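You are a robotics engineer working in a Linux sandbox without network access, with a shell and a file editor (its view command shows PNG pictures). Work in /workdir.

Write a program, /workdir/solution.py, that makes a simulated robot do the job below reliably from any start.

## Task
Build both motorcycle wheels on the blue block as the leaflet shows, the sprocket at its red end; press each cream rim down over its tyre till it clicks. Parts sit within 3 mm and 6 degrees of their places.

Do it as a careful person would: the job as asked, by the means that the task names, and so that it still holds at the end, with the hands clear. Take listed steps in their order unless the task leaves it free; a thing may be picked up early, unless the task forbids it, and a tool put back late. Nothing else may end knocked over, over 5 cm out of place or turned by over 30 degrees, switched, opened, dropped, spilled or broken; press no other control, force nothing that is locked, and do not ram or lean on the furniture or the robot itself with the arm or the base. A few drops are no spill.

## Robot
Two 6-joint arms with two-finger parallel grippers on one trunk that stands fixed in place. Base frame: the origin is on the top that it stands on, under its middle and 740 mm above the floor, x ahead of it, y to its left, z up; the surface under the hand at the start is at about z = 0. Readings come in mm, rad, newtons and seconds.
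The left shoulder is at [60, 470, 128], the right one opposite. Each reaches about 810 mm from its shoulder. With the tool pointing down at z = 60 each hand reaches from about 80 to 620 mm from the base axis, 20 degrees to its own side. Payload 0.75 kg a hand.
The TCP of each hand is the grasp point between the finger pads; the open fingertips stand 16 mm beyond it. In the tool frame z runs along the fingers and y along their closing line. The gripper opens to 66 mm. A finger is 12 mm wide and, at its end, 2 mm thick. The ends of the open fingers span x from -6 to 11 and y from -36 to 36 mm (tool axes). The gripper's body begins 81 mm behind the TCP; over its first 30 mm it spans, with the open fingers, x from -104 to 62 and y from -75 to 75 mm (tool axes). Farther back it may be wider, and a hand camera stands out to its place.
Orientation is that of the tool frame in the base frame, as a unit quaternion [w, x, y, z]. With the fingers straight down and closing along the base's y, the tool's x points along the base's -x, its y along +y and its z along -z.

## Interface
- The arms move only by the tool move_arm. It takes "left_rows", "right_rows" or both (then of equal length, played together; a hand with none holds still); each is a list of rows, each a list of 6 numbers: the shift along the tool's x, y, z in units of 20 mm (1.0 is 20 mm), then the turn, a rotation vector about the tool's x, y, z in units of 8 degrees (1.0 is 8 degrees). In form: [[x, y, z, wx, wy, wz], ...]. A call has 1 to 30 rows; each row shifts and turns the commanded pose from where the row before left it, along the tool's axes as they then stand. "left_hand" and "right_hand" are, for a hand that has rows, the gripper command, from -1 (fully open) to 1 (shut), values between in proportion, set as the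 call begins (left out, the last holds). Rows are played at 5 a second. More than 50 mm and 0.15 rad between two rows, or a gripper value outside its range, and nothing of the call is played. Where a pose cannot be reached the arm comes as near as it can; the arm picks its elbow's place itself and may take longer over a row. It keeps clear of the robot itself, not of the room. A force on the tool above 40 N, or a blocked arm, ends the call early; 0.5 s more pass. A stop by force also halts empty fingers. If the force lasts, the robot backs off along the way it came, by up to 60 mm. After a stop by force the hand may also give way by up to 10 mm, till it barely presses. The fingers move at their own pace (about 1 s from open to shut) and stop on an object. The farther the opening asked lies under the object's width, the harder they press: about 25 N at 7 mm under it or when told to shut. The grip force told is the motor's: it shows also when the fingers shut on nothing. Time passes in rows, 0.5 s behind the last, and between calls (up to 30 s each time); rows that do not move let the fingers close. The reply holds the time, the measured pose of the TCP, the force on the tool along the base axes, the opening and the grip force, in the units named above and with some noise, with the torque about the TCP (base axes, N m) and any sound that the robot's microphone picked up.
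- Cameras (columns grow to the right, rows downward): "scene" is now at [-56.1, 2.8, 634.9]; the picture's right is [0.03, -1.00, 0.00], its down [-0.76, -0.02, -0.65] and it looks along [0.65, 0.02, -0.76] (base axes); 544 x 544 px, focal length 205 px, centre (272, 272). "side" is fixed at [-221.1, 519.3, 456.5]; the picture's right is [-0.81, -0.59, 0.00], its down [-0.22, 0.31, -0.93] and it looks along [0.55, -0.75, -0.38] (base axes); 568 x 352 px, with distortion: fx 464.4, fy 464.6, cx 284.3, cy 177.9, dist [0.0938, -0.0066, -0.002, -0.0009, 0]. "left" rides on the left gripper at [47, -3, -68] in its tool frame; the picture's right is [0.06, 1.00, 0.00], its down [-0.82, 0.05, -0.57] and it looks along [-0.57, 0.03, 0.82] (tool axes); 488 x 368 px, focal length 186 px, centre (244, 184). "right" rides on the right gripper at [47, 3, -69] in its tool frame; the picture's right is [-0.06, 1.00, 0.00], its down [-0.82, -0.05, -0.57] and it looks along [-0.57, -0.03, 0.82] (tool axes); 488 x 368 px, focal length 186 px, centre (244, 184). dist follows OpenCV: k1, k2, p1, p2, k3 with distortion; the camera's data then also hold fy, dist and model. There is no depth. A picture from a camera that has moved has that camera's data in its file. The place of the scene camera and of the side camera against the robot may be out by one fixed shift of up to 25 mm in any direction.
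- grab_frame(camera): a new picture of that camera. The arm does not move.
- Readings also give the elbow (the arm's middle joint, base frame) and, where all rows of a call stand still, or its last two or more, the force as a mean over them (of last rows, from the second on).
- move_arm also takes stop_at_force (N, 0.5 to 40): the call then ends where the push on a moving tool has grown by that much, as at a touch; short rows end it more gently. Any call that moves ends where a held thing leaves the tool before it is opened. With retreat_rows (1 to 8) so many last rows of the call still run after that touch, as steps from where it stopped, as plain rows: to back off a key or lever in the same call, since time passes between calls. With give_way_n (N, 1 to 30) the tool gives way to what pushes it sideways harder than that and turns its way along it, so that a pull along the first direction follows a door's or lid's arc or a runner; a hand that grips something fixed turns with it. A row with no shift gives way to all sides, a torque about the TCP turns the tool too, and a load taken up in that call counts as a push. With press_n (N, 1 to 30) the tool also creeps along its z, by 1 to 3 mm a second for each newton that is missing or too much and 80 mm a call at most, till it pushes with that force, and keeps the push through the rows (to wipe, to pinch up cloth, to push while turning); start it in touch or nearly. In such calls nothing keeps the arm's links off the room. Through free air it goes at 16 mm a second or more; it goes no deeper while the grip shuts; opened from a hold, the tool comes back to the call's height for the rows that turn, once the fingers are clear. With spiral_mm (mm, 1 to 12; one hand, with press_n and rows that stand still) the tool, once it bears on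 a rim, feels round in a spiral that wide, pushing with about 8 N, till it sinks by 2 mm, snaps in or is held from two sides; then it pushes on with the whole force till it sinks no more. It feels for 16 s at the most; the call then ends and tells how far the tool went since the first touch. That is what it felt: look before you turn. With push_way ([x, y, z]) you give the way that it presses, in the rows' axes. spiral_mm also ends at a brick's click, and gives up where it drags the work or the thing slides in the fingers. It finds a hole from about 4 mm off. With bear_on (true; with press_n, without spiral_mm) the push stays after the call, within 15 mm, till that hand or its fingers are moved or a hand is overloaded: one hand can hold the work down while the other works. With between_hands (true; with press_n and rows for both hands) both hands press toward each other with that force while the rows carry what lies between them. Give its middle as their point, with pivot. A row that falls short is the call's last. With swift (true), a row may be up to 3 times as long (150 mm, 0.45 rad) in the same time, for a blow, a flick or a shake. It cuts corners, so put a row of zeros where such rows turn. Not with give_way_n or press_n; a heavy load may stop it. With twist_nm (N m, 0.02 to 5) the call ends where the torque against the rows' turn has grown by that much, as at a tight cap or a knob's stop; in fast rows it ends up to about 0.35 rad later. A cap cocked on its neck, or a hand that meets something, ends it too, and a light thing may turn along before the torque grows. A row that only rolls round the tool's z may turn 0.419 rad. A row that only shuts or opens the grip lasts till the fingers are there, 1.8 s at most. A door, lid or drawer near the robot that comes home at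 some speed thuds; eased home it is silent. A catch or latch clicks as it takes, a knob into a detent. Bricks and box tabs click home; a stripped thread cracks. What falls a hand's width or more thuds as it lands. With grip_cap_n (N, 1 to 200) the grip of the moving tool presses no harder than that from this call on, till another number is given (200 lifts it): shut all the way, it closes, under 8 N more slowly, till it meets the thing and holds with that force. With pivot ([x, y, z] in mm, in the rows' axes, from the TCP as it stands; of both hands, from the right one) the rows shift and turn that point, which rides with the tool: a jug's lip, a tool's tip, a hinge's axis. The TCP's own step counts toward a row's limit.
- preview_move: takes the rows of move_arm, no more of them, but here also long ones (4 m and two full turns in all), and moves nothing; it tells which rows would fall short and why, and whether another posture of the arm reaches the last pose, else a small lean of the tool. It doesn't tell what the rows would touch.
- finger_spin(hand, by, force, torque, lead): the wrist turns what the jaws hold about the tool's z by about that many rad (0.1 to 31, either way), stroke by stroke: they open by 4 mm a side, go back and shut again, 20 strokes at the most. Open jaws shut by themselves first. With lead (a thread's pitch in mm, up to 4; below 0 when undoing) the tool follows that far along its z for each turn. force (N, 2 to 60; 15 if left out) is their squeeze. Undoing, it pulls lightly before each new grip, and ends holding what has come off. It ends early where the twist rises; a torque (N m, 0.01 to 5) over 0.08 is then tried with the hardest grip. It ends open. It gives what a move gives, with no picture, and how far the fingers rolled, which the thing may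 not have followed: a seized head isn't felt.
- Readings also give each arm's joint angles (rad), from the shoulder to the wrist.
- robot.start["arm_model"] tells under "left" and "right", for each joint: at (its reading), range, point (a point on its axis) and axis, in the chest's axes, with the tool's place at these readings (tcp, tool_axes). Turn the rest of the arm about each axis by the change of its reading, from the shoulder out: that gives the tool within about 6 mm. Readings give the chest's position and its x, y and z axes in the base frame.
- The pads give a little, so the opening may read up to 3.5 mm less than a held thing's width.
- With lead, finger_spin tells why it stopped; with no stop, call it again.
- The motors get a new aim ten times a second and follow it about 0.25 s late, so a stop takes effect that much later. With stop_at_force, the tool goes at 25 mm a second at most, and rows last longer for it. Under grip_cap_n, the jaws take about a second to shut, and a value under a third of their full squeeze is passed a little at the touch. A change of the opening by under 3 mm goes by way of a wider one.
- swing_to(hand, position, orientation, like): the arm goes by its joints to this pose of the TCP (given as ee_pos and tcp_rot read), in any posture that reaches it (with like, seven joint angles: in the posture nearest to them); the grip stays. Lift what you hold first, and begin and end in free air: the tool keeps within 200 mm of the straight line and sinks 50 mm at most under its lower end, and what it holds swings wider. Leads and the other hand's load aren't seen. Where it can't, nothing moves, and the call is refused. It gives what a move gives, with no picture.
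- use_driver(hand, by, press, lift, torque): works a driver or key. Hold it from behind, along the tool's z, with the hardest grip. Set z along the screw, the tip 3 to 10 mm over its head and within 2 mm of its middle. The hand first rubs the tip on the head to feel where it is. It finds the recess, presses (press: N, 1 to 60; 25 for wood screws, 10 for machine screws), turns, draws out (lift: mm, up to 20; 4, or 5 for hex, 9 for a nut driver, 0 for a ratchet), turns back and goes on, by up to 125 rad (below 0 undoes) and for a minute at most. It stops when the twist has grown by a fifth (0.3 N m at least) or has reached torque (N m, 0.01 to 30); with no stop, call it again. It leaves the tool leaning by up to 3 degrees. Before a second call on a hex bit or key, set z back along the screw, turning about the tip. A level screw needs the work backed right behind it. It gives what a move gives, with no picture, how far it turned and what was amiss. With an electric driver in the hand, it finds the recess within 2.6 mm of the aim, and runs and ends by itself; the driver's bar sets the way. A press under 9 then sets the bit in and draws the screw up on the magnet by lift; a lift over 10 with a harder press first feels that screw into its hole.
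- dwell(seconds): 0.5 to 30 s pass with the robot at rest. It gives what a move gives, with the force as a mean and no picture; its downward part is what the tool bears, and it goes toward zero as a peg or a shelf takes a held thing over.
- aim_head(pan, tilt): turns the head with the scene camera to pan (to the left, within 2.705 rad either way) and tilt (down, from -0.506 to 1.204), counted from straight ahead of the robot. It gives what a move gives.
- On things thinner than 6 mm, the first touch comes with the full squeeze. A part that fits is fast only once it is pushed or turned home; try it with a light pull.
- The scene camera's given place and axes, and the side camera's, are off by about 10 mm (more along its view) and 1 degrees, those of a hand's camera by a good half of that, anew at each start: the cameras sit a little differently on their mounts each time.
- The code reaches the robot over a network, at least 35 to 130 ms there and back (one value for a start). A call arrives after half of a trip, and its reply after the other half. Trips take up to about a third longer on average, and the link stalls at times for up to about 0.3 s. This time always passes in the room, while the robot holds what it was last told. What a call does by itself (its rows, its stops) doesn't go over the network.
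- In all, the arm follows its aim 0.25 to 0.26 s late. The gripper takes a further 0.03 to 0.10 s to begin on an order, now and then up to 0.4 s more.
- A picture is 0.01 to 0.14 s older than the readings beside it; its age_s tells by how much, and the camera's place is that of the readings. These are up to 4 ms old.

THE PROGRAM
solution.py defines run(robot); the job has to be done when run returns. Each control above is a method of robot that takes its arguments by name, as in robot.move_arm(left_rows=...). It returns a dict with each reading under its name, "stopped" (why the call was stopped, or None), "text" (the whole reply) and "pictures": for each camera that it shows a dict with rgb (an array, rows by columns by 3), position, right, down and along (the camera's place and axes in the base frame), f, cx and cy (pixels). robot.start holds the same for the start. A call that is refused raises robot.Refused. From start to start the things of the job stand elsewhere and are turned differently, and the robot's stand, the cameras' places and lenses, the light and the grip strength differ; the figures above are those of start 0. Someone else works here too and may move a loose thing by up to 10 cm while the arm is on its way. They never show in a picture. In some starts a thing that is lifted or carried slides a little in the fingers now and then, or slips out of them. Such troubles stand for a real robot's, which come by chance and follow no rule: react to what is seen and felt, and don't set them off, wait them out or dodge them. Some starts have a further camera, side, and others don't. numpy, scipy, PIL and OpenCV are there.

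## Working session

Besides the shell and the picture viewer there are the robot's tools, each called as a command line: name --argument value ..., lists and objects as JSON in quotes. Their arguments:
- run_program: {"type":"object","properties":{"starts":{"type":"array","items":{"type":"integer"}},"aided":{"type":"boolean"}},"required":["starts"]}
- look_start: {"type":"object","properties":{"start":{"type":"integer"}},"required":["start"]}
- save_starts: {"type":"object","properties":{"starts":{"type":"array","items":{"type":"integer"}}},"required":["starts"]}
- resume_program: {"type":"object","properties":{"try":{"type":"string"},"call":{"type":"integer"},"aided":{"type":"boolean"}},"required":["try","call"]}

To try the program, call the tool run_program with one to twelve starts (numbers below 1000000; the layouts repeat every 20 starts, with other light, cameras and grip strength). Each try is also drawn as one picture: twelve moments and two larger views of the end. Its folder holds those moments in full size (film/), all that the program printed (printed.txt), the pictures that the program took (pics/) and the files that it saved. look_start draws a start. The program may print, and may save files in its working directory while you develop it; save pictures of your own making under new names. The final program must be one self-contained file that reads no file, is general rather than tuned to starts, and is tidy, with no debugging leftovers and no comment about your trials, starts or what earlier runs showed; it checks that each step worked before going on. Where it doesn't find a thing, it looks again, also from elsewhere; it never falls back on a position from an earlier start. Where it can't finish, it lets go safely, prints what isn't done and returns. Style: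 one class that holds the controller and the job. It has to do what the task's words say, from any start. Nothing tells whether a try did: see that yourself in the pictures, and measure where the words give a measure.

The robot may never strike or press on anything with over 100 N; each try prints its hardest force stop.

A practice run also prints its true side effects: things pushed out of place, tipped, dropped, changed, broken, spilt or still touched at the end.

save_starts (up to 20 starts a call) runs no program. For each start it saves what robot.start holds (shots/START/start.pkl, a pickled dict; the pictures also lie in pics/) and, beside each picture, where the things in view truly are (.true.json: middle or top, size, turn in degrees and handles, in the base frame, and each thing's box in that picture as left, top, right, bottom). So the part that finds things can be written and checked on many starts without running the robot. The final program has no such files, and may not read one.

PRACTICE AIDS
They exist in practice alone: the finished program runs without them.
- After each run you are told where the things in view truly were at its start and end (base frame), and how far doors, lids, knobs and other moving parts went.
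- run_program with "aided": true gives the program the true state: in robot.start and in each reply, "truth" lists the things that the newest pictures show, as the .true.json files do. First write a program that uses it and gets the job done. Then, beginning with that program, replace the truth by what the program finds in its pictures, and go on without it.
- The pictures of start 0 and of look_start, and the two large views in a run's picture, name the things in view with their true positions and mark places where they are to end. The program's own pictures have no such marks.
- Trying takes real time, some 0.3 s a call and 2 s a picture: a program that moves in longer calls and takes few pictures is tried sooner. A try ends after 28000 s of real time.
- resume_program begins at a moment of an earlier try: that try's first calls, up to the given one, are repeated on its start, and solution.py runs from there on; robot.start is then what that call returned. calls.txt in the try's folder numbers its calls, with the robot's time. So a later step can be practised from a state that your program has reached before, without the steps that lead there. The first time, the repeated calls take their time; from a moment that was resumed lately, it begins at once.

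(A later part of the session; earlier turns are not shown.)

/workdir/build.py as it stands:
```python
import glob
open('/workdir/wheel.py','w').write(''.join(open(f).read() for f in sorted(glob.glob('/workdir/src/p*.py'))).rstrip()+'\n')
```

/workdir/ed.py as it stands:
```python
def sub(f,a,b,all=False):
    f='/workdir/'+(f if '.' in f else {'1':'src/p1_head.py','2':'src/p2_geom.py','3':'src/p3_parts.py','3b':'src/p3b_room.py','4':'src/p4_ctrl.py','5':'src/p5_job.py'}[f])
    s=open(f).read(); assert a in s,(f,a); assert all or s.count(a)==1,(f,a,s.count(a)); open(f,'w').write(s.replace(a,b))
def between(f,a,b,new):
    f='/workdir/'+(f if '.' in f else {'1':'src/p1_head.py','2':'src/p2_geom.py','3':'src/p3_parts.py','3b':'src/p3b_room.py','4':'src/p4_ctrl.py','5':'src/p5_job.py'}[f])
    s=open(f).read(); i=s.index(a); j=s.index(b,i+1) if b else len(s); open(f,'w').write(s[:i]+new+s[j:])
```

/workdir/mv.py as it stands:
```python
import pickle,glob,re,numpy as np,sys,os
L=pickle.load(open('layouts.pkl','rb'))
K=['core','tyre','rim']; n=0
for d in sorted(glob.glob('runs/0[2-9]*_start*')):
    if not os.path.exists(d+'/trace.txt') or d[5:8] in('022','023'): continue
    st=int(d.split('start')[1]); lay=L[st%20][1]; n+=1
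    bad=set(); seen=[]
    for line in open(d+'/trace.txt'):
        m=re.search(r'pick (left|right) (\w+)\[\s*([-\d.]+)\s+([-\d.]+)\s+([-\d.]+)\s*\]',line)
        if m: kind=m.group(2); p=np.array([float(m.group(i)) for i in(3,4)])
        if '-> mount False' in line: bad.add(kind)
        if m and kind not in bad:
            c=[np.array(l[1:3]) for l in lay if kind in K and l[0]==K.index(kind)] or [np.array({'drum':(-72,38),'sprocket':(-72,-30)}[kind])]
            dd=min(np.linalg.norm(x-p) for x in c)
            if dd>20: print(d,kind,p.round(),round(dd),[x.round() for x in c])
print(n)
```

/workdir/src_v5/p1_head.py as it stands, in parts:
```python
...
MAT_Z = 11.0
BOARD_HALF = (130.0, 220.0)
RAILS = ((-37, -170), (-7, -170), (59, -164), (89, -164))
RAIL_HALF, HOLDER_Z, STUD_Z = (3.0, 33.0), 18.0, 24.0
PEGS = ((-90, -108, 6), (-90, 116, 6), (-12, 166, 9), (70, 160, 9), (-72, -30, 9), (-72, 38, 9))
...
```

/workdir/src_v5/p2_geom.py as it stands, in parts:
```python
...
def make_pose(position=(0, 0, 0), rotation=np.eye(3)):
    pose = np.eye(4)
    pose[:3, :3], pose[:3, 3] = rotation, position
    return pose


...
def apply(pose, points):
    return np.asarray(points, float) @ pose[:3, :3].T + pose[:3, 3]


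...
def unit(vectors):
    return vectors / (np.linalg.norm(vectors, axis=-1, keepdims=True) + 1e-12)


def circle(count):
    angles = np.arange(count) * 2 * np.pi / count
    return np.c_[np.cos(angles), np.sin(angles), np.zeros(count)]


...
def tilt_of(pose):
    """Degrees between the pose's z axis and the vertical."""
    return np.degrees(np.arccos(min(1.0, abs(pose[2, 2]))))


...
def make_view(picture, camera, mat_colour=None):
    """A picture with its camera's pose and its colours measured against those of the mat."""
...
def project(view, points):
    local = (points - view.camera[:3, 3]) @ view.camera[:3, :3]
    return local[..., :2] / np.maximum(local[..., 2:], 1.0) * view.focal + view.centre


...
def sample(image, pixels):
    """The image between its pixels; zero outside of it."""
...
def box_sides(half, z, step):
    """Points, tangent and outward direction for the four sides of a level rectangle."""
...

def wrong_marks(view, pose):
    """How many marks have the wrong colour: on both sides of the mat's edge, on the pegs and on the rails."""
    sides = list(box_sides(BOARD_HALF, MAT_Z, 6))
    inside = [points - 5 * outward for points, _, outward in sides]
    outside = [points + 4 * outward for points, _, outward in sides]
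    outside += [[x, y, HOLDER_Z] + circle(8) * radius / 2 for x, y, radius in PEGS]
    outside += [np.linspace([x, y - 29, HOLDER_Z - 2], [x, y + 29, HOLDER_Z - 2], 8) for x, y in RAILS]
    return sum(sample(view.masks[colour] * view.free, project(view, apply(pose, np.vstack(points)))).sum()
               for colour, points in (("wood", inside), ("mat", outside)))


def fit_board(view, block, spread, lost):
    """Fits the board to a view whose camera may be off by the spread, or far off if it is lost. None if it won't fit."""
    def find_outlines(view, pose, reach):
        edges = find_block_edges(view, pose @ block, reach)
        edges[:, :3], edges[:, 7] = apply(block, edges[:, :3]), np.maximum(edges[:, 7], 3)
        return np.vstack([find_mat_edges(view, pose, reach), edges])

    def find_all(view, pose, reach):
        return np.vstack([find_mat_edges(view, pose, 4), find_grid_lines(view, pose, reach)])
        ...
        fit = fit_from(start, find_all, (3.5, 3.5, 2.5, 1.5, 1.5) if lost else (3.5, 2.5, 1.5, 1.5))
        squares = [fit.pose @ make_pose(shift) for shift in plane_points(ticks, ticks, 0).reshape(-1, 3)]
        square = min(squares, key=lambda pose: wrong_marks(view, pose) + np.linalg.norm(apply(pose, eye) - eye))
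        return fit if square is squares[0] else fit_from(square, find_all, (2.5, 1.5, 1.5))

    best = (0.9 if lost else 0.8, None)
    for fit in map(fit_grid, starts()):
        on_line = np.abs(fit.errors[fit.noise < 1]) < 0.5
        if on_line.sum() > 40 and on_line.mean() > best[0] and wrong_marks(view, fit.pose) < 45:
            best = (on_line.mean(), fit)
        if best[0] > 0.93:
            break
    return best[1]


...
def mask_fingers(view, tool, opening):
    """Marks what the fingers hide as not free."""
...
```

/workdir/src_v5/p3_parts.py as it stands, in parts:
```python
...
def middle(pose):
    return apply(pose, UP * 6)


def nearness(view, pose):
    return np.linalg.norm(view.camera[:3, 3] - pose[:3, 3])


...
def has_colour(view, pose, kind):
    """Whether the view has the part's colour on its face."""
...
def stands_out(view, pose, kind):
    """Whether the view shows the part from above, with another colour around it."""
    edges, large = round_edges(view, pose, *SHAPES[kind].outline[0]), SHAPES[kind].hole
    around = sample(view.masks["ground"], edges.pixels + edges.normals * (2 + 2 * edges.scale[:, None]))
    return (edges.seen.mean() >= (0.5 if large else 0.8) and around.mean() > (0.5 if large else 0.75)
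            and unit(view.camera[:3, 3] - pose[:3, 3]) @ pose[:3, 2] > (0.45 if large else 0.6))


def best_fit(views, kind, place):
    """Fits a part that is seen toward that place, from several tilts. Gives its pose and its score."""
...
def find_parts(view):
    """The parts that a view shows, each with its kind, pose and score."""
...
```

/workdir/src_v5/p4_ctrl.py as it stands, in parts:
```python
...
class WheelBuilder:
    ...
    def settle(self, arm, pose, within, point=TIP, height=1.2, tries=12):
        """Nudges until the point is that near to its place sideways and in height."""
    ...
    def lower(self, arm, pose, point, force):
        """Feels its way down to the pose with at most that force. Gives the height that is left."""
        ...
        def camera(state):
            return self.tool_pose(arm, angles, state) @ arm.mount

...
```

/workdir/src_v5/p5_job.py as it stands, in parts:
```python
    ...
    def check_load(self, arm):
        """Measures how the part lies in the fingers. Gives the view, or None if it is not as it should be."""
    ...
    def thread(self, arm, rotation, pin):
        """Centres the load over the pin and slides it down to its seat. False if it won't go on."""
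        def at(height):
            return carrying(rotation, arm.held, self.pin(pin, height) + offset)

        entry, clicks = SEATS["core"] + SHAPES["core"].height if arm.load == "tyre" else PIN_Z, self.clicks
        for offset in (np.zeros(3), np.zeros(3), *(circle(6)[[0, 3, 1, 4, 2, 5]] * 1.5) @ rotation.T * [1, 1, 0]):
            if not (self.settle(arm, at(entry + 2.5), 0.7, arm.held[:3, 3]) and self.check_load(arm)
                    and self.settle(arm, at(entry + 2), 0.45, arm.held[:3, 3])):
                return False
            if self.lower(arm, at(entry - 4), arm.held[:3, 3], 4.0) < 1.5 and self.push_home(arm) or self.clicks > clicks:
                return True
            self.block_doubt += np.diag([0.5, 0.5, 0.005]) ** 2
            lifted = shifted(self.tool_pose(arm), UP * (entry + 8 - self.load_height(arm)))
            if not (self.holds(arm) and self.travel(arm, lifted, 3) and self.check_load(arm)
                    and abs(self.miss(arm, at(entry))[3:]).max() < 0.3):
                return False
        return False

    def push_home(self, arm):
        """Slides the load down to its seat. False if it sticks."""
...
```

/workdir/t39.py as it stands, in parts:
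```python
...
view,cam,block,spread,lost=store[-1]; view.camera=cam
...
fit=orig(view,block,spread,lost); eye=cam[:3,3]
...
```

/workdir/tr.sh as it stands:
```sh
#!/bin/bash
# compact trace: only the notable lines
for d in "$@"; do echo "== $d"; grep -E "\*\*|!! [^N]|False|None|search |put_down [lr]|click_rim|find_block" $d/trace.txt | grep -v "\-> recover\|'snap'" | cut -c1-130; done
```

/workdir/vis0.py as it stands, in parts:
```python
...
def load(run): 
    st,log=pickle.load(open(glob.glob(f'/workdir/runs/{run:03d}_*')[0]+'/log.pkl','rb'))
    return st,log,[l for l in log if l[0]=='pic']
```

```bash
cd /workdir && python3 - <<'E'
from ed import *
between('2','def wrong_marks','def fit_board','''def wrong_marks(view, pose):
    """How many marks that show well have the wrong colour: beside the mat's edge, on the pegs and on the rails."""
    sides = list(box_sides(BOARD_HALF, MAT_Z, 6))
    inside = [points - 5 * outward for points, _, outward in sides]
    outside = [points + 4 * outward for points, _, outward in sides]
    outside += [[x, y, HOLDER_Z] + circle(8) * radius / 2 for x, y, radius in PEGS]
    outside += [np.linspace([x, y - 29, HOLDER_Z - 2], [x, y + 29, HOLDER_Z - 2], 8) for x, y in RAILS]
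    count = 0
    for colour, points in (("wood", inside), ("mat", outside)):
        marks = apply(pose, np.vstack(points))
        sight = view.camera[:3, 3] - marks
        pixels_per_mm = view.focal * sight[:, 2] / (sight ** 2).sum(1)
        count += sample(view.masks[colour] * view.free, project(view, marks)) @ (pixels_per_mm > 0.3)
    return count


''')
sub('2','wrong_marks(view, fit.pose) < 45','wrong_marks(view, fit.pose) < 32')
E
python3 build.py; python3 t39.py; (python3 t38.py 0 > t38a.log 2>&1 & python3 t38.py 1 > t38b.log 2>&1; wait); cat t38a.log t38b.log | grep "X\|-"; python3 - <<'E'
import pickle,numpy as np
np.set_printoptions(suppress=True,linewidth=200,precision=2)
D=pickle.load(open('/workdir/marks0.pkl','rb'))+pickle.load(open('/workdir/marks1.pkl','rb'))
print([(d[0],d[1],d[2],round(float(d[3][0].astype(float)@(d[4]>.3)))) for d in D if d[3][0].astype(float)@(d[4]>.3)>8])
P=pickle.load(open('/workdir/runs/028_start50/log.pkl','rb'))['plays']
for p in P:
    if 203<p['call']<=220: print(p['call'],p['by'],p['tip'],p['force'],((p['a1']-p['a0'])*1e3).round(1),((p['sent']-p['a0'])*1e3).round(0))
E
```

```text
end
53 False [3.18 3.19 3.06 0.01 0.01 0.01] [0, 3]
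[ 0.03 -0.18 -0.15]
(0, 0, 0) 0.11328125 [ 0.03 -0.18 -0.15]
(0, 10, 0) 13.991211 [ 0.04  9.82 -0.15]
(0, -10, 0) 1.0 [  0.02 -10.18  -0.15]
[('028_start40', 47, 'check_load', 27), ('028_start40', 48, 'check_load', 12), ('028_start40', 49, 'check_load', 11), ('028_start40', 50, 'check_load', 15), ('027_start30', 79, 'check_load', 8)]
204 nudge [ 30.93 -45.05  65.05] [0.3, 0.9, 1.4] [ -0.1   1.    4.5   0.1 -14.3   0.9] [-1. 22. -1.  1. -7.  4.]
205 nudge [ 29.91 -43.55  61.62] [-3.1, 5.3, -0.5] [ 0.1  6.5 -0.1 -0.2  6.5 -1.1] [-0. 19.  1.  0. 10.  3.]
206 nudge [ 29.61 -43.11  64.14] [-4.4, 6.8, -1.0] [ 0.2 -0.1 -8.1 -0.3 10.9  0.3] [ -0.  11. -13.   0.  10.   4.]
208 nudge [ 30.71 -45.14  63.41] [-1.4, 1.7, 0.7] [-0.   3.6 -4.3  0.4 -7.  -0.1] [-0. 18. -4. -4. -8.  2.]
209 nudge [ 30.62 -43.88  63.47] [-0.8, 1.4, -0.2] [-0.2 -0.1  0.3 -2.3  4.9 -0. ] [-0. 11. -2. -4.  9.  1.]
210 nudge [ 29.77 -42.98  64.19] [-6.3, 9.6, -2.3] [ 0.2 -0.4 -1.4  0.5  7.1  0.2] [-0.  8. -2. -1.  2.  5.]
211 nudge [ 30.83 -44.72  63.44] [-0.8, 0.9, -0.4] [  0.1   0.9   0.4  -0.  -10.1  -0.1] [-0.  6. -0. -1. -8.  2.]
212 nudge [ 29.88 -43.58  63.39] [-2.4, 3.9, -1.1] [ 0.4  0.1  0.4 -0.2  6.4  0.3] [-0.  4. -1. -1.  8.  1.]
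213 nudge [ 30.83 -44.98  63.24] [2.2, -4.8, 1.9] [-0.2  0.5 -0.9  0.3 -7.1 -3. ] [-0.  2. -1. -1. -5. -4.]
214 nudge [ 29.48 -43.36  63.49] [-0.1, 0.8, -0.1] [ 0.5 -0.8  1.2  0.   8.7 -0.4] [-0.  1.  0. -1.  9. -1.]
215 nudge [ 30.52 -44.48  63.44] [-2.8, 5.5, -1.7] [-0.6 -0.1  0.   0.2 -6.9 -0.3] [-0.  1. -1. -4. -7.  5.]
216 nudge [ 29.22 -42.66  63.82] [-4.5, 8.1, -3.0] [ 0.3  0.6 -1.8 -0.2 12.   0.3] [ 0.  1. -1. -2.  6.  4.]
217 nudge [ 30.64 -45.02  64.44] [2.2, -2.9, 0.7] [ 0.  -0.  -2.7  0.2 -9.9  5.9] [ -0.   0.  -2.  -4. -11.   5.]
218 nudge [ 30.28 -44.39  60.46] [3.1, -5.9, 0.8] [ -0.    0.3  12.9  -0.  -10.   -5. ] [-0.  0. 10. -4. -2. -4.]
219 nudge [ 30.11 -43.34  59.69] [7.3, -11.5, 0.3] [ 0.1 -0.5  3.7 -2.3  0.9  0. ] [ -0. -25.  10.  -4.   1.   5.]
220 follow [ 27.34 -40.54  67.6 ] [-1.7, 4.1, -2.7] [  0.   -1.8 -21.9   3.8  40.7  -0.4] [  0.  -4. -53.   0.  51.   2.]
```

```bash
cd /workdir && python3 - <<'E'
from ed import *
sub('5','''            if not (self.settle(arm, at(entry + 2.5), 0.7, arm.held[:3, 3]) and self.check_load(arm)
                    and self.settle(arm, at(entry + 2), 0.45, arm.held[:3, 3])):
                return False
            if self.lower(arm, at(entry - 4), arm.held[:3, 3], 4.0) < 1.5 and self.push_home(arm) or self.clicks > clicks:
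                return True
''','''            centred = (self.settle(arm, at(entry + 2.5), 0.7, arm.held[:3, 3]) and self.check_load(arm)
                       and self.settle(arm, at(entry + 2), 0.45, arm.held[:3, 3]))
            entered = centred and self.lower(arm, at(entry - 4), arm.held[:3, 3], 4.0) < 1.5
            if entered and self.push_home(arm) or self.clicks > clicks:
                return True
''')
E
python3 build.py
```

```text
(no output)
```

run_program --starts '[51,52,53,54,55,56,57,58,59,60,61,62]'

```text
start 51: the program ran to its end; ended at 604 s after 460 calls; force stops 0; side effects: none; picture: runs/029_start51/film.png
truly, at the start (base frame, mm): brake drum middle [253.0, -12.0, 23.0], turned -90.0 degrees; chain sprocket middle [253.0, -80.0, 23.0], turned -90.0 degrees; grey wheel core middle [166.0, -154.0, 5.0], turned -123.0 degrees; treaded tyre middle [430.0, -197.0, 22.0], turned 14.0 degrees; grey wheel core middle [247.0, 193.0, 11.0], turned 35.0 degrees; treaded tyre middle [203.0, -254.0, 16.0], turned -111.0 degrees; cream wheel rim middle [323.0, 158.0, 17.0], turned -67.0 degrees; cream wheel rim middle [331.0, -299.0, 6.0], turned -45.0 degrees; wheel block middle [355.0, -50.0, 34.0], turned -90.0 degrees; wheel project board middle [325.0, -50.0, 12.0], turned -90.0 degrees; wheel leaflet middle [601.0, -33.0, 133.0], turned -88.0 degrees
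truly, at the end (base frame, mm): brake drum middle [355.0, -5.0, 34.0], turned -98.0 degrees; chain sprocket middle [356.0, -94.0, 34.0], turned -90.0 degrees; grey wheel core middle [355.0, -94.0, 43.0], turned -123.0 degrees; treaded tyre middle [355.0, -94.0, 46.0], turned 4.0 degrees; grey wheel core middle [355.0, -6.0, 43.0], turned 30.0 degrees; treaded tyre middle [355.0, -6.0, 46.0], turned -112.0 degrees; cream wheel rim middle [355.0, -6.0, 55.0], turned -67.0 degrees; cream wheel rim middle [355.0, -94.0, 55.0], turned -45.0 degrees; red tape gun middle [369.0, -606.0, 29.0], turned 10.0 degrees; wheel block middle [355.0, -50.0, 34.0], turned -90.0 degrees; wheel project board middle [325.0, -50.0, 12.0], turned -90.0 degrees; address label middle [360.0, -790.0, 75.0], turned -90.0 degrees
Both wheels are built and have clicked.

start 52: the program ran to its end; ended at 638 s after 446 calls; force stops 0; side effects: none; picture: runs/029_start52/film.png
truly, at the start (base frame, mm): brake drum middle [253.0, -12.0, 23.0], turned -90.0 degrees; chain sprocket middle [253.0, -80.0, 23.0], turned -90.0 degrees; grey wheel core middle [324.0, 194.0, 5.0], turned -34.0 degrees; treaded tyre middle [413.0, -225.0, 24.0], turned -36.0 degrees; grey wheel core middle [205.0, 144.0, 16.0], turned -102.0 degrees; treaded tyre middle [161.0, -159.0, 6.0], turned -145.0 degrees; cream wheel rim middle [267.0, 73.0, 17.0], turned -108.0 degrees; cream wheel rim middle [228.0, -276.0, 15.0], turned 63.0 degrees; wheel block middle [355.0, -50.0, 34.0], turned -90.0 degrees; wheel project board middle [325.0, -50.0, 12.0], turned -90.0 degrees; wheel leaflet middle [597.0, -78.0, 133.0], turned -95.0 degrees
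truly, at the end (base frame, mm): brake drum middle [355.0, -5.0, 34.0], turned -109.0 degrees; chain sprocket middle [356.0, -93.0, 34.0], turned -91.0 degrees; grey wheel core middle [355.0, -94.0, 43.0], turned -33.0 degrees; treaded tyre middle [355.0, -94.0, 46.0], turned -96.0 degrees; grey wheel core middle [355.0, -6.0, 43.0], turned -101.0 degrees; treaded tyre middle [355.0, -6.0, 46.0], turned -144.0 degrees; cream wheel rim middle [355.0, -6.0, 55.0], turned -107.0 degrees; cream wheel rim middle [355.0, -94.0, 55.0], turned 62.0 degrees; red tape gun middle [369.0, -606.0, 29.0], turned 10.0 degrees; wheel block middle [355.0, -50.0, 34.0], turned -90.0 degrees; wheel project board middle [325.0, -50.0, 12.0], turned -90.0 degrees; address label middle [360.0, -790.0, 75.0], turned -90.0 degrees
Both wheels are built and have clicked.

start 53: the program ran to its end; ended at 569 s after 452 calls; force stops 0; side effects: none; picture: runs/029_start53/film.png
truly, at the start (base frame, mm): brake drum middle [153.0, -12.0, 23.0], turned -90.0 degrees; chain sprocket middle [153.0, -80.0, 23.0], turned -90.0 degrees; grey wheel core middle [226.0, -192.0, 22.0], turned 173.0 degrees; treaded tyre middle [117.0, -251.0, 17.0], turned 113.0 degrees; grey wheel core middle [224.0, 212.0, 5.0], turned 65.0 degrees; treaded tyre middle [285.0, -317.0, 6.0], turned 15.0 degrees; cream wheel rim middle [189.0, 89.0, 17.0], turned 142.0 degrees; cream wheel rim middle [122.0, -152.0, 21.0], turned 4.0 degrees; wheel block middle [255.0, -50.0, 34.0], turned -90.0 degrees; wheel leaflet middle [506.0, 22.0, 133.0], turned -89.0 degrees; wheel project board middle [225.0, -50.0, 12.0], turned -90.0 degrees
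truly, at the end (base frame, mm): brake drum middle [255.0, -5.0, 34.0], turned -92.0 degrees; chain sprocket middle [255.0, -93.0, 34.0], turned -91.0 degrees; grey wheel core middle [255.0, -94.0, 43.0], turned 173.0 degrees; treaded tyre middle [255.0, -5.0, 46.0], turned 113.0 degrees; grey wheel core middle [255.0, -5.0, 43.0], turned 66.0 degrees; treaded tyre middle [255.0, -94.0, 46.0], turned 15.0 degrees; cream wheel rim middle [255.0, -5.0, 55.0], turned 143.0 degrees; cream wheel rim middle [255.0, -94.0, 55.0], turned -8.0 degrees; red tape gun middle [269.0, -606.0, 29.0], turned 10.0 degrees; wheel block middle [255.0, -49.0, 34.0], turned -90.0 degrees; wheel project board middle [225.0, -50.0, 12.0], turned -90.0 degrees; address label middle [260.0, -790.0, 75.0], turned -90.0 degrees; label feeder middle [286.0, -790.0, 38.0], turned -90.0 degrees
Both wheels are built and have clicked.

start 54: the program ran to its end; ended at 583 s after 443 calls; force stops 0; side effects: none; picture: runs/029_start54/film.png
truly, at the start (base frame, mm): brake drum middle [153.0, -12.0, 23.0], turned -90.0 degrees; chain sprocket middle [153.0, -80.0, 23.0], turned -90.0 degrees; grey wheel core middle [176.0, 154.0, 16.0], turned -177.0 degrees; treaded tyre middle [283.0, -199.0, 21.0], turned 89.0 degrees; grey wheel core middle [285.0, 199.0, 5.0], turned -86.0 degrees; treaded tyre middle [87.0, -248.0, 15.0], turned -55.0 degrees; cream wheel rim middle [195.0, -195.0, 24.0], turned 46.0 degrees; cream wheel rim middle [268.0, -313.0, 6.0], turned 172.0 degrees; wheel leaflet middle [489.0, -105.0, 133.0], turned -84.0 degrees; wheel block middle [255.0, -50.0, 34.0], turned -90.0 degrees; wheel project board middle [225.0, -50.0, 12.0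], turned -90.0 degrees
truly, at the end (base frame, mm): brake drum middle [255.0, -5.0, 34.0], turned -89.0 degrees; chain sprocket middle [255.0, -93.0, 34.0], turned -90.0 degrees; grey wheel core middle [255.0, -6.0, 43.0], turned -174.0 degrees; treaded tyre middle [255.0, -94.0, 46.0], turned 49.0 degrees; grey wheel core middle [255.0, -94.0, 43.0], turned -85.0 degrees; treaded tyre middle [255.0, -6.0, 46.0], turned -33.0 degrees; cream wheel rim middle [255.0, -94.0, 55.0], turned 46.0 degrees; cream wheel rim middle [255.0, -6.0, 55.0], turned 171.0 degrees; red tape gun middle [269.0, -606.0, 29.0], turned 10.0 degrees; wheel leaflet middle [489.0, -105.0, 133.0], turned -84.0 degrees; wheel block middle [255.0, -50.0, 34.0], turned -90.0 degrees; address label middle [260.0, -790.0, 75.0], turned -90.0 degrees; wheel project board middle [225.0, -50.0, 12.0], turned -90.0 degrees; label feeder middle [286.0, -790.0, 38.0], turned -90.0 degrees
Both wheels are built and have clicked.

start 55: the program ran to its end; ended at 600 s after 441 calls; force stops 0; side effects: none; picture: runs/029_start55/film.png
truly, at the start (base frame, mm): brake drum middle [203.0, 88.0, 23.0], turned -90.0 degrees; chain sprocket middle [203.0, 20.0, 23.0], turned -90.0 degrees; grey wheel core middle [392.0, 174.0, 16.0], turned 175.0 degrees; treaded tyre middle [320.0, -219.0, 6.0], turned -9.0 degrees; grey wheel core middle [212.0, 231.0, 16.0], turned -35.0 degrees; treaded tyre middle [317.0, -110.0, 22.0], turned -133.0 degrees; cream wheel rim middle [122.0, -128.0, 10.0], turned 135.0 degrees; cream wheel rim middle [94.0, -46.0, 6.0], turned 91.0 degrees; wheel block middle [305.0, 50.0, 34.0], turned -90.0 degrees; wheel project board middle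 [275.0, 50.0, 12.0], turned -90.0 degrees; wheel leaflet middle [545.0, 13.0, 133.0], turned -93.0 degrees
truly, at the end (base frame, mm): brake drum middle [305.0, 94.0, 34.0], turned -91.0 degrees; chain sprocket middle [305.0, 6.0, 34.0], turned -91.0 degrees; grey wheel core middle [305.0, 94.0, 43.0], turned 174.0 degrees; treaded tyre middle [305.0, 94.0, 46.0], turned 1.0 degrees; grey wheel core middle [305.0, 6.0, 43.0], turned -31.0 degrees; treaded tyre middle [305.0, 6.0, 46.0], turned -112.0 degrees; cream wheel rim middle [305.0, 6.0, 55.0], turned 131.0 degrees; cream wheel rim middle [305.0, 94.0, 55.0], turned 91.0 degrees; red tape gun middle [319.0, -506.0, 29.0], turned 10.0 degrees; address label middle [310.0, -690.0, 75.0], turned -90.0 degrees; label feeder middle [336.0, -690.0, 38.0], turned -90.0 degrees; brown carton left top flap middle [165.0, -695.0, 9.0], turned to 0.0 degrees (shut 90.0, open 0.0); brown carton left wall middle [75.0, -695.0, 9.0], turned to 2.0 degrees (shut 90.0, open 0.0); brown carton front top flap middle [169.0, -730.0, 2.0], turned to 0.0 degrees (shut 90.0, open 0.0); wheel block middle [305.0, 50.0, 34.0], turned -90.0 degrees; wheel project board middle [275.0, 50.0, 12.0], turned -90.0 degrees
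truly, parts that move: brown carton left top flap turns from 90 (shut) to 0 (open) degrees: 0 at the start, 0 to 0 on the way, 0 at the end; brown carton left wall turns from 90 (shut) to 0 (open) degrees: 2 at the start, 2 to 2 on the way, 2 at the end; brown carton front top flap turns from 90 (shut) to 0 (open) degrees: 0 at the start, 0 to 0 on the way, 0 at the end
Both wheels are built and have clicked.

start 56: the program ran to its end; ended at 709 s after 533 calls; force stops 0; side effects: none; picture: runs/029_start56/film.png
truly, at the start (base frame, mm): brake drum middle [153.0, -12.0, 23.0], turned -90.0 degrees; chain sprocket middle [153.0, -80.0, 23.0], turned -90.0 degrees; grey wheel core middle [322.0, 159.0, 16.0], turned 49.0 degrees; treaded tyre middle [219.0, -199.0, 21.0], turned -151.0 degrees; grey wheel core middle [213.0, 116.0, 23.0], turned -90.0 degrees; treaded tyre middle [195.0, -298.0, 11.0], turned -71.0 degrees; cream wheel rim middle [222.0, 191.0, 10.0], turned 89.0 degrees; cream wheel rim middle [83.0, 135.0, 13.0], turned 113.0 degrees; red tape gun middle [269.0, -606.0, 29.0], turned 10.0 degrees; address label middle [260.0, -790.0, 75.0], turned -90.0 degrees; label feeder middle [286.0, -790.0, 38.0], turned -90.0 degrees; wheel leaflet middle [505.0, 4.0, 133.0], turned -89.0 degrees
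truly, at the end (base frame, mm): brake drum middle [255.0, -7.0, 34.0], turned -100.0 degrees; chain sprocket middle [256.0, -94.0, 34.0], turned -98.0 degrees; grey wheel core middle [255.0, -94.0, 43.0], turned 53.0 degrees; treaded tyre middle [255.0, -6.0, 46.0], turned -153.0 degrees; grey wheel core middle [255.0, -6.0, 43.0], turned -92.0 degrees; treaded tyre middle [255.0, -95.0, 46.0], turned -73.0 degrees; cream wheel rim middle [255.0, -6.0, 55.0], turned 90.0 degrees; cream wheel rim middle [255.0, -94.0, 55.0], turned 17.0 degrees; red tape gun middle [269.0, -606.0, 29.0], turned 10.0 degrees; wheel block middle [255.0, -50.0, 34.0], turned -90.0 degrees; wheel project board middle [225.0, -50.0, 12.0], turned -90.0 degrees; address label middle [260.0, -790.0, 75.0], turned -90.0 degrees; label feeder middle [286.0, -790.0, 38.0], turned -90.0 degrees
Both wheels are built and have clicked.

start 57: the program ran to its end; ended at 629 s after 462 calls; force stops 0; side effects: none; picture: runs/029_start57/film.png
truly, at the start (base frame, mm): brake drum middle [253.0, -12.0, 23.0], turned -90.0 degrees; chain sprocket middle [253.0, -80.0, 23.0], turned -90.0 degrees; grey wheel core middle [201.0, 141.0, 16.0], turned 76.0 degrees; treaded tyre middle [411.0, -311.0, 6.0], turned 178.0 degrees; grey wheel core middle [357.0, 149.0, 16.0], turned 177.0 degrees; treaded tyre middle [220.0, -283.0, 14.0], turned -14.0 degrees; cream wheel rim middle [439.0, 87.0, 17.0], turned -24.0 degrees; cream wheel rim middle [350.0, 81.0, 17.0], turned -109.0 degrees; wheel block middle [355.0, -50.0, 34.0], turned -90.0 degrees; wheel project board middle [325.0, -50.0, 12.0], turned -90.0 degrees; wheel leaflet middle [597.0, -97.0, 133.0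], turned -89.0 degrees
truly, at the end (base frame, mm): brake drum middle [355.0, -6.0, 34.0], turned -110.0 degrees; chain sprocket middle [356.0, -94.0, 34.0], turned -90.0 degrees; grey wheel core middle [355.0, -94.0, 43.0], turned 78.0 degrees; treaded tyre middle [355.0, -6.0, 46.0], turned -93.0 degrees; grey wheel core middle [355.0, -6.0, 43.0], turned -170.0 degrees; treaded tyre middle [355.0, -94.0, 46.0], turned -15.0 degrees; cream wheel rim middle [355.0, -6.0, 55.0], turned -28.0 degrees; cream wheel rim middle [355.0, -94.0, 55.0], turned 112.0 degrees; red tape gun middle [369.0, -606.0, 29.0], turned 10.0 degrees; wheel block middle [355.0, -50.0, 34.0], turned -90.0 degrees; wheel project board middle [325.0, -50.0, 12.0], turned -90.0 degrees; address label middle [360.0, -790.0, 75.0], turned -90.0 degrees
Both wheels are built and have clicked.

start 58: the program ran to its end; ended at 549 s after 423 calls; force stops 0; side effects: none; picture: runs/029_start58/film.png
truly, at the start (base frame, mm): brake drum middle [153.0, -12.0, 23.0], turned -90.0 degrees; chain sprocket middle [153.0, -80.0, 23.0], turned -90.0 degrees; grey wheel core middle [314.0, 157.0, 16.0], turned 69.0 degrees; treaded tyre middle [113.0, -209.0, 17.0], turned 129.0 degrees; grey wheel core middle [114.0, 130.0, 16.0], turned -105.0 degrees; treaded tyre middle [169.0, 48.0, 17.0], turned -88.0 degrees; cream wheel rim middle [212.0, 191.0, 10.0], turned -109.0 degrees; cream wheel rim middle [211.0, -318.0, 6.0], turned 177.0 degrees; wheel block middle [255.0, -50.0, 34.0], turned -90.0 degrees; wheel project board middle [225.0, -50.0, 12.0], turned -90.0 degrees; wheel leaflet middle [488.0, -115.0, 133.0], turned -86.0 degrees
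truly, at the end (base frame, mm): brake drum middle [255.0, -5.0, 34.0], turned -100.0 degrees; chain sprocket middle [256.0, -94.0, 34.0], turned -91.0 degrees; grey wheel core middle [255.0, -94.0, 43.0], turned 77.0 degrees; treaded tyre middle [255.0, -94.0, 46.0], turned 139.0 degrees; grey wheel core middle [255.0, -5.0, 43.0], turned -107.0 degrees; treaded tyre middle [255.0, -5.0, 46.0], turned -88.0 degrees; cream wheel rim middle [255.0, -5.0, 55.0], turned -108.0 degrees; cream wheel rim middle [255.0, -94.0, 55.0], turned 177.0 degrees; red tape gun middle [269.0, -606.0, 29.0], turned 10.0 degrees; wheel leaflet middle [488.0, -115.0, 133.0], turned -86.0 degrees; wheel block middle [255.0, -50.0, 34.0], turned -90.0 degrees; wheel project board middle [225.0, -50.0, 12.0], turned -90.0 degrees; address label middle [260.0, -790.0, 75.0], turned -90.0 degrees; label feeder middle [286.0, -790.0, 38.0], turned -90.0 degrees
Both wheels are built and have clicked.

start 59: the program ran to its end; ended at 653 s after 482 calls; force stops 0; side effects: none; picture: runs/029_start59/film.png
truly, at the start (base frame, mm): brake drum middle [253.0, -12.0, 23.0], turned -90.0 degrees; chain sprocket middle [253.0, -80.0, 23.0], turned -90.0 degrees; grey wheel core middle [340.0, 124.0, 20.0], turned -178.0 degrees; treaded tyre middle [144.0, -136.0, 6.0], turned -2.0 degrees; grey wheel core middle [264.0, 184.0, 12.0], turned -46.0 degrees; treaded tyre middle [211.0, -243.0, 17.0], turned -126.0 degrees; cream wheel rim middle [201.0, 9.0, 17.0], turned 173.0 degrees; cream wheel rim middle [435.0, -135.0, 17.0], turned 115.0 degrees; wheel block middle [355.0, -50.0, 34.0], turned -90.0 degrees; wheel project board middle [325.0, -50.0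, 12.0], turned -90.0 degrees; wheel leaflet middle [603.0, -48.0, 133.0], turned -89.0 degrees
truly, at the end (base frame, mm): brake drum middle [356.0, -5.0, 34.0], turned -91.0 degrees; chain sprocket middle [356.0, -93.0, 34.0], turned -90.0 degrees; grey wheel core middle [355.0, -94.0, 43.0], turned 102.0 degrees; treaded tyre middle [355.0, -6.0, 46.0], turned -2.0 degrees; grey wheel core middle [355.0, -6.0, 43.0], turned -36.0 degrees; treaded tyre middle [355.0, -93.0, 46.0], turned -107.0 degrees; cream wheel rim middle [355.0, -94.0, 55.0], turned 172.0 degrees; cream wheel rim middle [355.0, -6.0, 55.0], turned 115.0 degrees; red tape gun middle [369.0, -606.0, 29.0], turned 10.0 degrees; wheel block middle [355.0, -50.0, 34.0], turned -90.0 degrees; wheel project board middle [325.0, -50.0, 12.0], turned -90.0 degrees; address label middle [360.0, -790.0, 75.0], turned -90.0 degrees; label feeder middle [386.0, -790.0, 38.0], turned -90.0 degrees; brown carton left top flap middle [215.0, -795.0, 9.0], turned to 0.0 degrees (shut 90.0, open 0.0)
truly, parts that move: brown carton left top flap turns from 90 (shut) to 0 (open) degrees: 0 at the start, 0 to 0 on the way, 0 at the end
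Both wheels are built and have clicked.

start 60: the program ran to its end; ended at 717 s after 546 calls; force stops 0; side effects: none; picture: runs/029_start60/film.png
truly, at the start (base frame, mm): brake drum middle [253.0, -12.0, 23.0], turned -90.0 degrees; chain sprocket middle [253.0, -80.0, 23.0], turned -90.0 degrees; grey wheel core middle [338.0, 199.0, 5.0], turned 2.0 degrees; treaded tyre middle [348.0, -277.0, 15.0], turned 43.0 degrees; grey wheel core middle [372.0, 94.0, 20.0], turned -32.0 degrees; treaded tyre middle [206.0, -258.0, 16.0], turned 23.0 degrees; cream wheel rim middle [199.0, -120.0, 17.0], turned 5.0 degrees; cream wheel rim middle [267.0, -159.0, 17.0], turned 99.0 degrees; wheel block middle [355.0, -50.0, 34.0], turned -90.0 degrees; wheel project board middle [325.0, -50.0, 12.0], turned -90.0 degrees; wheel leaflet middle [592.0, -75.0, 133.0], turned -88.0 degrees
truly, at the end (base frame, mm): brake drum middle [355.0, -6.0, 34.0], turned -90.0 degrees; chain sprocket middle [355.0, -93.0, 34.0], turned -90.0 degrees; grey wheel core middle [355.0, -94.0, 43.0], turned 17.0 degrees; treaded tyre middle [355.0, -6.0, 46.0], turned 108.0 degrees; grey wheel core middle [355.0, -6.0, 43.0], turned 21.0 degrees; treaded tyre middle [355.0, -94.0, 46.0], turned 23.0 degrees; cream wheel rim middle [355.0, -94.0, 55.0], turned 5.0 degrees; cream wheel rim middle [355.0, -6.0, 55.0], turned 99.0 degrees; red tape gun middle [369.0, -606.0, 29.0], turned 10.0 degrees; wheel block middle [355.0, -50.0, 34.0], turned -90.0 degrees; wheel project board middle [325.0, -50.0, 12.0], turned -90.0 degrees; address label middle [360.0, -790.0, 75.0], turned -90.0 degrees; brown carton left top flap middle [215.0, -795.0,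 9.0], turned to 0.0 degrees (shut 90.0, open 0.0)
truly, parts that move: brown carton left top flap turns from 90 (shut) to 0 (open) degrees: 0 at the start, 0 to 0 on the way, 0 at the end
Both wheels are built and have clicked.

start 61: the program ran to its end; ended at 642 s after 484 calls; force stops 0; side effects: none; picture: runs/029_start61/film.png
truly, at the start (base frame, mm): brake drum middle [253.0, 38.0, 23.0], turned -90.0 degrees; chain sprocket middle [253.0, -30.0, 23.0], turned -90.0 degrees; grey wheel core middle [431.0, 249.0, 5.0], turned 18.0 degrees; treaded tyre middle [416.0, -157.0, 24.0], turned -131.0 degrees; grey wheel core middle [269.0, 188.0, 16.0], turned -143.0 degrees; treaded tyre middle [270.0, -202.0, 21.0], turned 17.0 degrees; cream wheel rim middle [180.0, 187.0, 12.0], turned 48.0 degrees; cream wheel rim middle [163.0, -148.0, 6.0], turned -143.0 degrees; red tape gun middle [369.0, -556.0, 29.0], turned 10.0 degrees; address label middle [360.0, -740.0, 75.0], turned -90.0 degrees; label feeder middle [386.0, -740.0, 38.0], turned -90.0 degrees; brown carton left top flap middle [215.0, -745.0, 9.0], turned to 0.0 degrees (shut 90.0, open 0.0); brown carton front top flap middle [219.0, -780.0, 2.0], turned to 0.0 degrees (shut 90.0, open 0.0); brown carton left wall middle [125.0, -745.0, 9.0], turned to 2.0 degrees (shut 90.0, open 0.0)
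truly, at the end (base frame, mm): brake drum middle [355.0, 44.0, 34.0], turned -89.0 degrees; chain sprocket middle [355.0, -44.0, 34.0], turned -90.0 degrees; grey wheel core middle [355.0, -44.0, 43.0], turned 175.0 degrees; treaded tyre middle [355.0, 45.0, 46.0], turned -142.0 degrees; grey wheel core middle [355.0, 44.0, 43.0], turned -142.0 degrees; treaded tyre middle [355.0, -45.0, 46.0], turned 17.0 degrees; cream wheel rim middle [355.0, 44.0, 55.0], turned 46.0 degrees; cream wheel rim middle [355.0, -44.0, 55.0], turned -144.0 degrees; red tape gun middle [369.0, -556.0, 29.0], turned 10.0 degrees; address label middle [360.0, -740.0, 75.0], turned -90.0 degrees; brown carton left top flap middle [215.0, -745.0, 9.0], turned to 0.0 degrees (shut 90.0, open 0.0); label feeder middle [386.0, -740.0, 38.0], turned -90.0 degrees; brown carton left wall middle [125.0, -745.0, 9.0], turned to 2.0 degrees (shut 90.0, open 0.0); brown carton front top flap middle [219.0, -780.0, 2.0], turned to 0.0 degrees (shut 90.0, open 0.0)
truly, parts that move: brown carton left top flap turns from 90 (shut) to 0 (open) degrees: 0 at the start, 0 to 0 on the way, 0 at the end; brown carton front top flap turns from 90 (shut) to 0 (open) degrees: 0 at the start, 0 to 0 on the way, 0 at the end; brown carton left wall turns from 90 (shut) to 0 (open) degrees: 2 at the start, 2 to 2 on the way, 2 at the end
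Both wheels are built and have clicked.

start 62: the program ran to its end; ended at 541 s after 404 calls; force stops 0; side effects: none; picture: runs/029_start62/film.png
truly, at the start (base frame, mm): brake drum middle [153.0, -12.0, 23.0], turned -90.0 degrees; chain sprocket middle [153.0, -80.0, 23.0], turned -90.0 degrees; grey wheel core middle [242.0, 85.0, 16.0], turned 147.0 degrees; treaded tyre middle [321.0, -231.0, 21.0], turned -108.0 degrees; grey wheel core middle [344.0, 184.0, 12.0], turned -8.0 degrees; treaded tyre middle [197.0, -258.0, 22.0], turned 13.0 degrees; cream wheel rim middle [221.0, 196.0, 6.0], turned -129.0 degrees; cream wheel rim middle [39.0, -175.0, 6.0], turned 23.0 degrees; wheel block middle [255.0, -50.0, 34.0], turned -90.0 degrees; wheel project board middle [225.0, -50.0, 12.0], turned -90.0 degrees; wheel leaflet middle [508.0, -23.0, 133.0], turned -89.0 degrees
truly, at the end (base frame, mm): brake drum middle [255.0, -6.0, 34.0], turned -99.0 degrees; chain sprocket middle [255.0, -94.0, 34.0], turned -89.0 degrees; grey wheel core middle [255.0, -6.0, 43.0], turned 144.0 degrees; treaded tyre middle [255.0, -6.0, 46.0], turned -27.0 degrees; grey wheel core middle [255.0, -94.0, 43.0], turned -9.0 degrees; treaded tyre middle [255.0, -94.0, 46.0], turned 14.0 degrees; cream wheel rim middle [255.0, -6.0, 55.0], turned -129.0 degrees; cream wheel rim middle [255.0, -94.0, 55.0], turned 23.0 degrees; red tape gun middle [269.0, -606.0, 29.0], turned 10.0 degrees; wheel block middle [255.0, -50.0, 34.0], turned -90.0 degrees; address label middle [260.0, -790.0, 75.0], turned -90.0 degrees; wheel project board middle [225.0, -50.0, 12.0], turned -90.0 degrees; label feeder middle [286.0, -790.0, 38.0],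 turned -90.0 degrees
Both wheels are built and have clicked.
```

```bash
cd /workdir && cp wheel.py good_v6.py; ./tr.sh runs/029* | grep -v "mount False\|put_down\|tracked False"; grep -h "tracked True" runs/029*/trace.txt | grep -v get_ready | cut -c1-100; python3 mv.py | tail -8; ls runs/029_start61 runs/029_start61/film
```

```text
== runs/029_start51
== runs/029_start52
 440.0 c342  v54  search rim
 536.1 c369  v66  -> search True
== runs/029_start53
== runs/029_start54
 278.6 c200  v34  -> pick False
== runs/029_start55
== runs/029_start56
 433.6 c338  v48    push_home False
 590.8 c456  v66  -> pick False
 632.6 c476  v70      !! stopped in row 25 (left hand): the held thing left the tool; the commanded pose is now the measured one {
 632.6 c476  v70      carry False [[-142, 189, 52], [-51, 81, 49]]
== runs/029_start57
 576.0 c421  v68  -> pick False
== runs/029_start58
== runs/029_start59
== runs/029_start60
== runs/029_start61
 268.2 c192  v31      !! stopped in row 9 (left hand): the held thing left the tool; the commanded pose is now the measured one {'
 268.2 c192  v31      carry False [[108, 250, 46], [-40, 125, 47], [-96, 35, 25]]
== runs/029_start62
 224.1 c161  v28    view approach tracked True [-2.73  0.92 -1.81]
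 243.1 c175  v32      view check_load tracked True [ 2.32 -1.7   2.47]
 383.0 c285  v48    view approach tracked True [-1.87 -1.94 -1.39]
 176.1 c122  v21    view approach tracked True [ 1.12  3.83 -0.08]
 215.2 c148  v25      view check_load tracked True [-4.21  1.37  1.4 ]
 309.7 c213  v34    view approach tracked True [ 2.31  1.76 -0.75]
runs/020_start11 core [-26. 318.] 91 [array([-159., -104.]), array([-78., 243.])]
runs/020_start6 core [-90. 158.] 29 [array([ 47., 252.]), array([-88., 187.])]
runs/021_start11 rim [  89. -260.] 84 [array([ -2., 208.]), array([   6., -249.])]
runs/021_start13 core [ 83. 306.] 95 [array([   1., -142.]), array([ -1., 262.])]
runs/024_start29 tyre [  53. -287.] 84 [array([  98., -216.]), array([ -52., -182.])]
runs/028_start47 core [ 12. 140.] 30 [array([ 98., 219.]), array([ 42., 138.])]
runs/028_start48 tyre [ -23. -295.] 69 [array([ -84., -126.]), array([  26., -247.])]
60
runs/029_start61:
calls.pkl
calls.txt
film
film.png
log.pkl
pics
printed.txt
solution.py
trace.txt

runs/029_start61/film:
00_0s.png
01_18s.png
02_64s.png
03_87s.png
04_110s.png
05_160s.png
06_201s.png
07_283s.png
08_355s.png
09_439s.png
10_606s.png
11_642s.png
```

View /workdir/runs/029_start61/film.png

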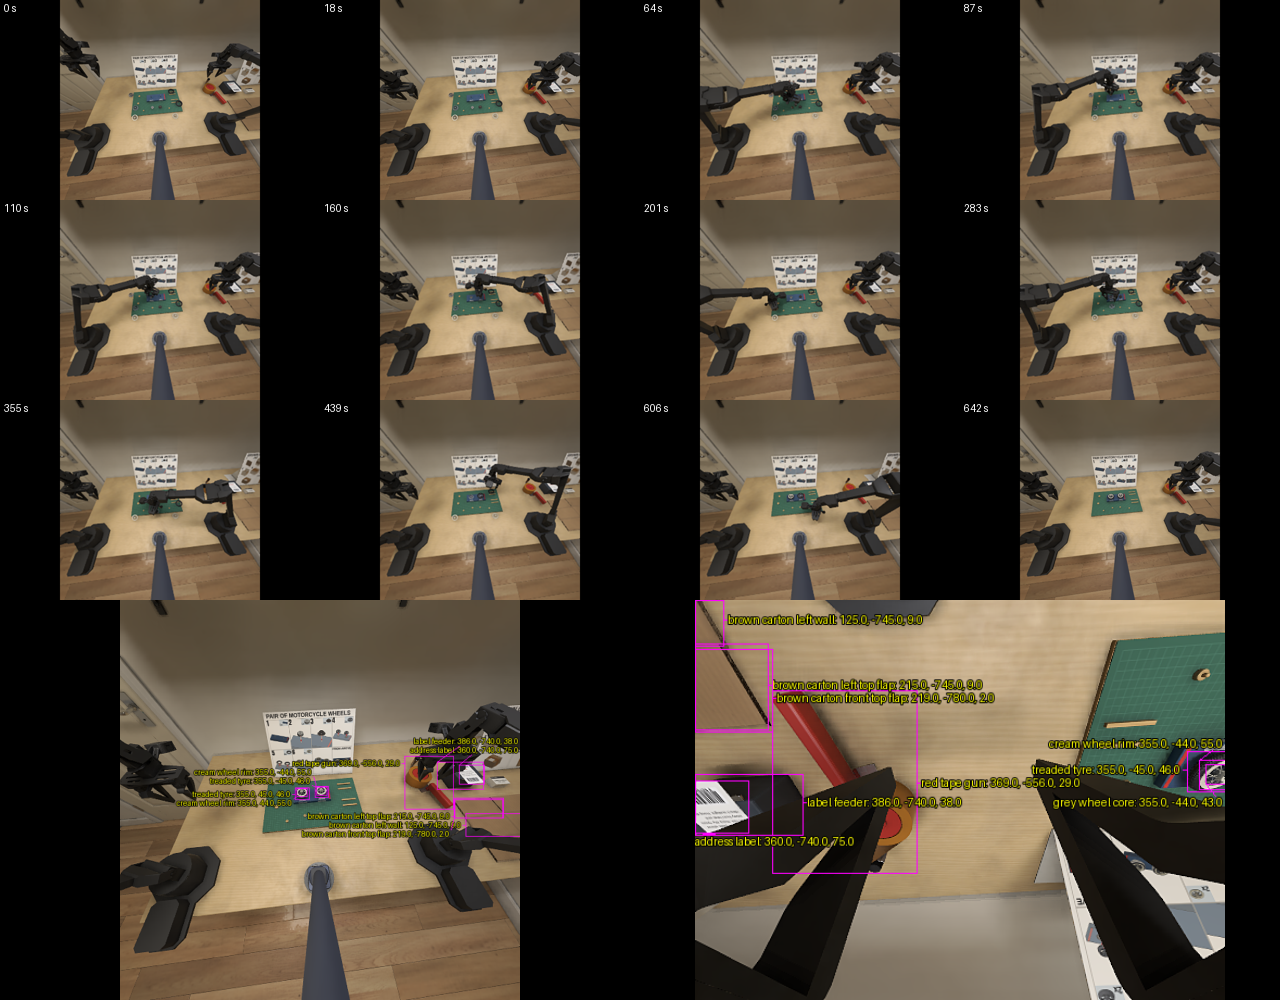

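```bash
cd /workdir && cat > t42.py <<'E'
import sys,pickle; sys.path.insert(0,'/workdir')
from dev import *
rows=[]
for run in sys.argv[1:]:
    V=pickle.load(open(run+'/log.pkl','rb'))['views']; ims=[]
    true=None
    for line in open(run+'/trace.txt'):
        if 'pick right rim' in line: print(line.strip())
    place=np.array([-97.5,-226.5,14.])
    for i,v in enumerate(V):
        view=make_view(v['pic'],v['camera'],v['mat_colour']); mask_fingers(view,v['tool'],v['width'])
        px=project(view,place)
        if not(20<px[0]<468 and 20<px[1]<348) or nearness(view,make_pose(place))>330 or sample(view.free,px[None])[0]<0.5: continue
        pose,sc=best_fit([view],'rim',place)
        found=[p.kind for p in find_parts(view) if np.linalg.norm(middle(p.pose)-place)<25]
        print(i,v['tag'],'d %.0f'%nearness(view,make_pose(place)),'sc %.2f'%sc,pose is not None and (middle(pose),round(tilt_of(pose)),has_colour(view,pose,'rim'),stands_out(view,pose,'rim'),round(unit(view.camera[:3, 3] - pose[:3, 3]) @ pose[:3, 2],2)),found)
        if len(ims)<8:
            im=cv2.getRectSubPix(v['pic']['rgb'],(80,80),tuple(px)); m=cv2.getRectSubPix((view.masks['part']*255).astype(np.uint8),(80,80),tuple(px))
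            ims.append(cv2.resize(np.vstack([im,np.dstack([m]*3)]),None,fx=2,fy=2))
    rows.append(np.hstack(ims+[ims[0]*0]*(8-len(ims))))
cv2.imwrite('v/a.png',np.vstack(rows)[...,::-1])
E
python3 t42.py runs/027_start32 runs/029_start52
```

```text
568.8 c406  v68  pick right rim[ -97.6  -226.78   14.41] tilt 26
617.1 c440  v75  pick right rim[-58.04 123.5   16.96] tilt 0
3 get_ready d 269 sc 0.98 (array([ -98.18, -227.33,   11.41]), 27, np.True_, np.True_, np.float64(0.71)) []
5 get_ready d 271 sc 0.98 (array([ -96.54, -227.83,    9.4 ]), 27, np.True_, np.True_, np.float64(0.72)) []
40 approach d 191 sc 0.96 (array([ -96.91, -227.32,   13.76]), 27, np.True_, np.False_, np.float64(0.38)) []
41 sight_part d 175 sc 0.69 (array([ -95.14, -227.98,   12.04]), 25, np.True_, np.False_, np.float64(0.32)) []
65 search d 267 sc 1.00 (array([ -97.72, -226.97,   13.79]), 26, np.True_, np.True_, np.float64(0.75)) []
67 search d 272 sc 1.00 (array([ -97.32, -227.07,   13.21]), 26, np.True_, np.True_, np.float64(0.75)) []
68 approach d 146 sc 0.99 (array([ -97.5 , -226.95,   14.48]), 27, np.True_, np.True_, np.float64(0.95)) ['rim']
69 sight_part d 117 sc 0.99 (array([ -97.49, -227.19,   14.59]), 27, np.True_, np.True_, np.float64(0.92)) ['rim']
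70 sight_part d 106 sc 0.88 (array([ -97.68, -227.11,   14.48]), 27, np.True_, np.True_, np.float64(0.91)) ['rim']
71 pick d 106 sc 0.88 (array([ -97.53, -227.18,   14.68]), 28, np.True_, np.True_, np.float64(0.91)) ['rim']
536.1 c369  v66  pick right rim[ -97.59 -226.75   14.51] tilt 27
584.6 c402  v73  pick right rim[-58.03 123.52  17.04] tilt 0
5 get_ready d 264 sc 1.00 (array([ -97.29, -226.56,   13.62]), 27, np.True_, np.True_, np.float64(0.71)) []
47 approach d 183 sc 0.96 (array([ -96.8 , -227.42,   13.68]), 27, np.True_, np.False_, np.float64(0.37)) []
63 search d 260 sc 0.99 (array([ -97.67, -226.95,   14.02]), 27, np.True_, np.True_, np.float64(0.74)) []
65 search d 265 sc 1.00 (array([ -97.36, -226.95,   13.47]), 26, np.True_, np.True_, np.float64(0.74)) []
66 approach d 138 sc 0.99 (array([ -97.55, -226.83,   14.49]), 27, np.True_, np.True_, np.float64(0.95)) ['rim']
67 sight_part d 110 sc 0.98 (array([ -97.55, -227.08,   14.63]), 27, np.True_, np.True_, np.float64(0.91)) ['rim']
68 sight_part d 101 sc 0.84 (array([ -97.83, -226.94,   14.66]), 27, np.True_, np.True_, np.float64(0.89)) ['rim']
69 pick d 99 sc 0.75 (array([ -97.1 , -227.73,   14.37]), 27, np.True_, np.True_, np.float64(0.89)) ['rim']
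```

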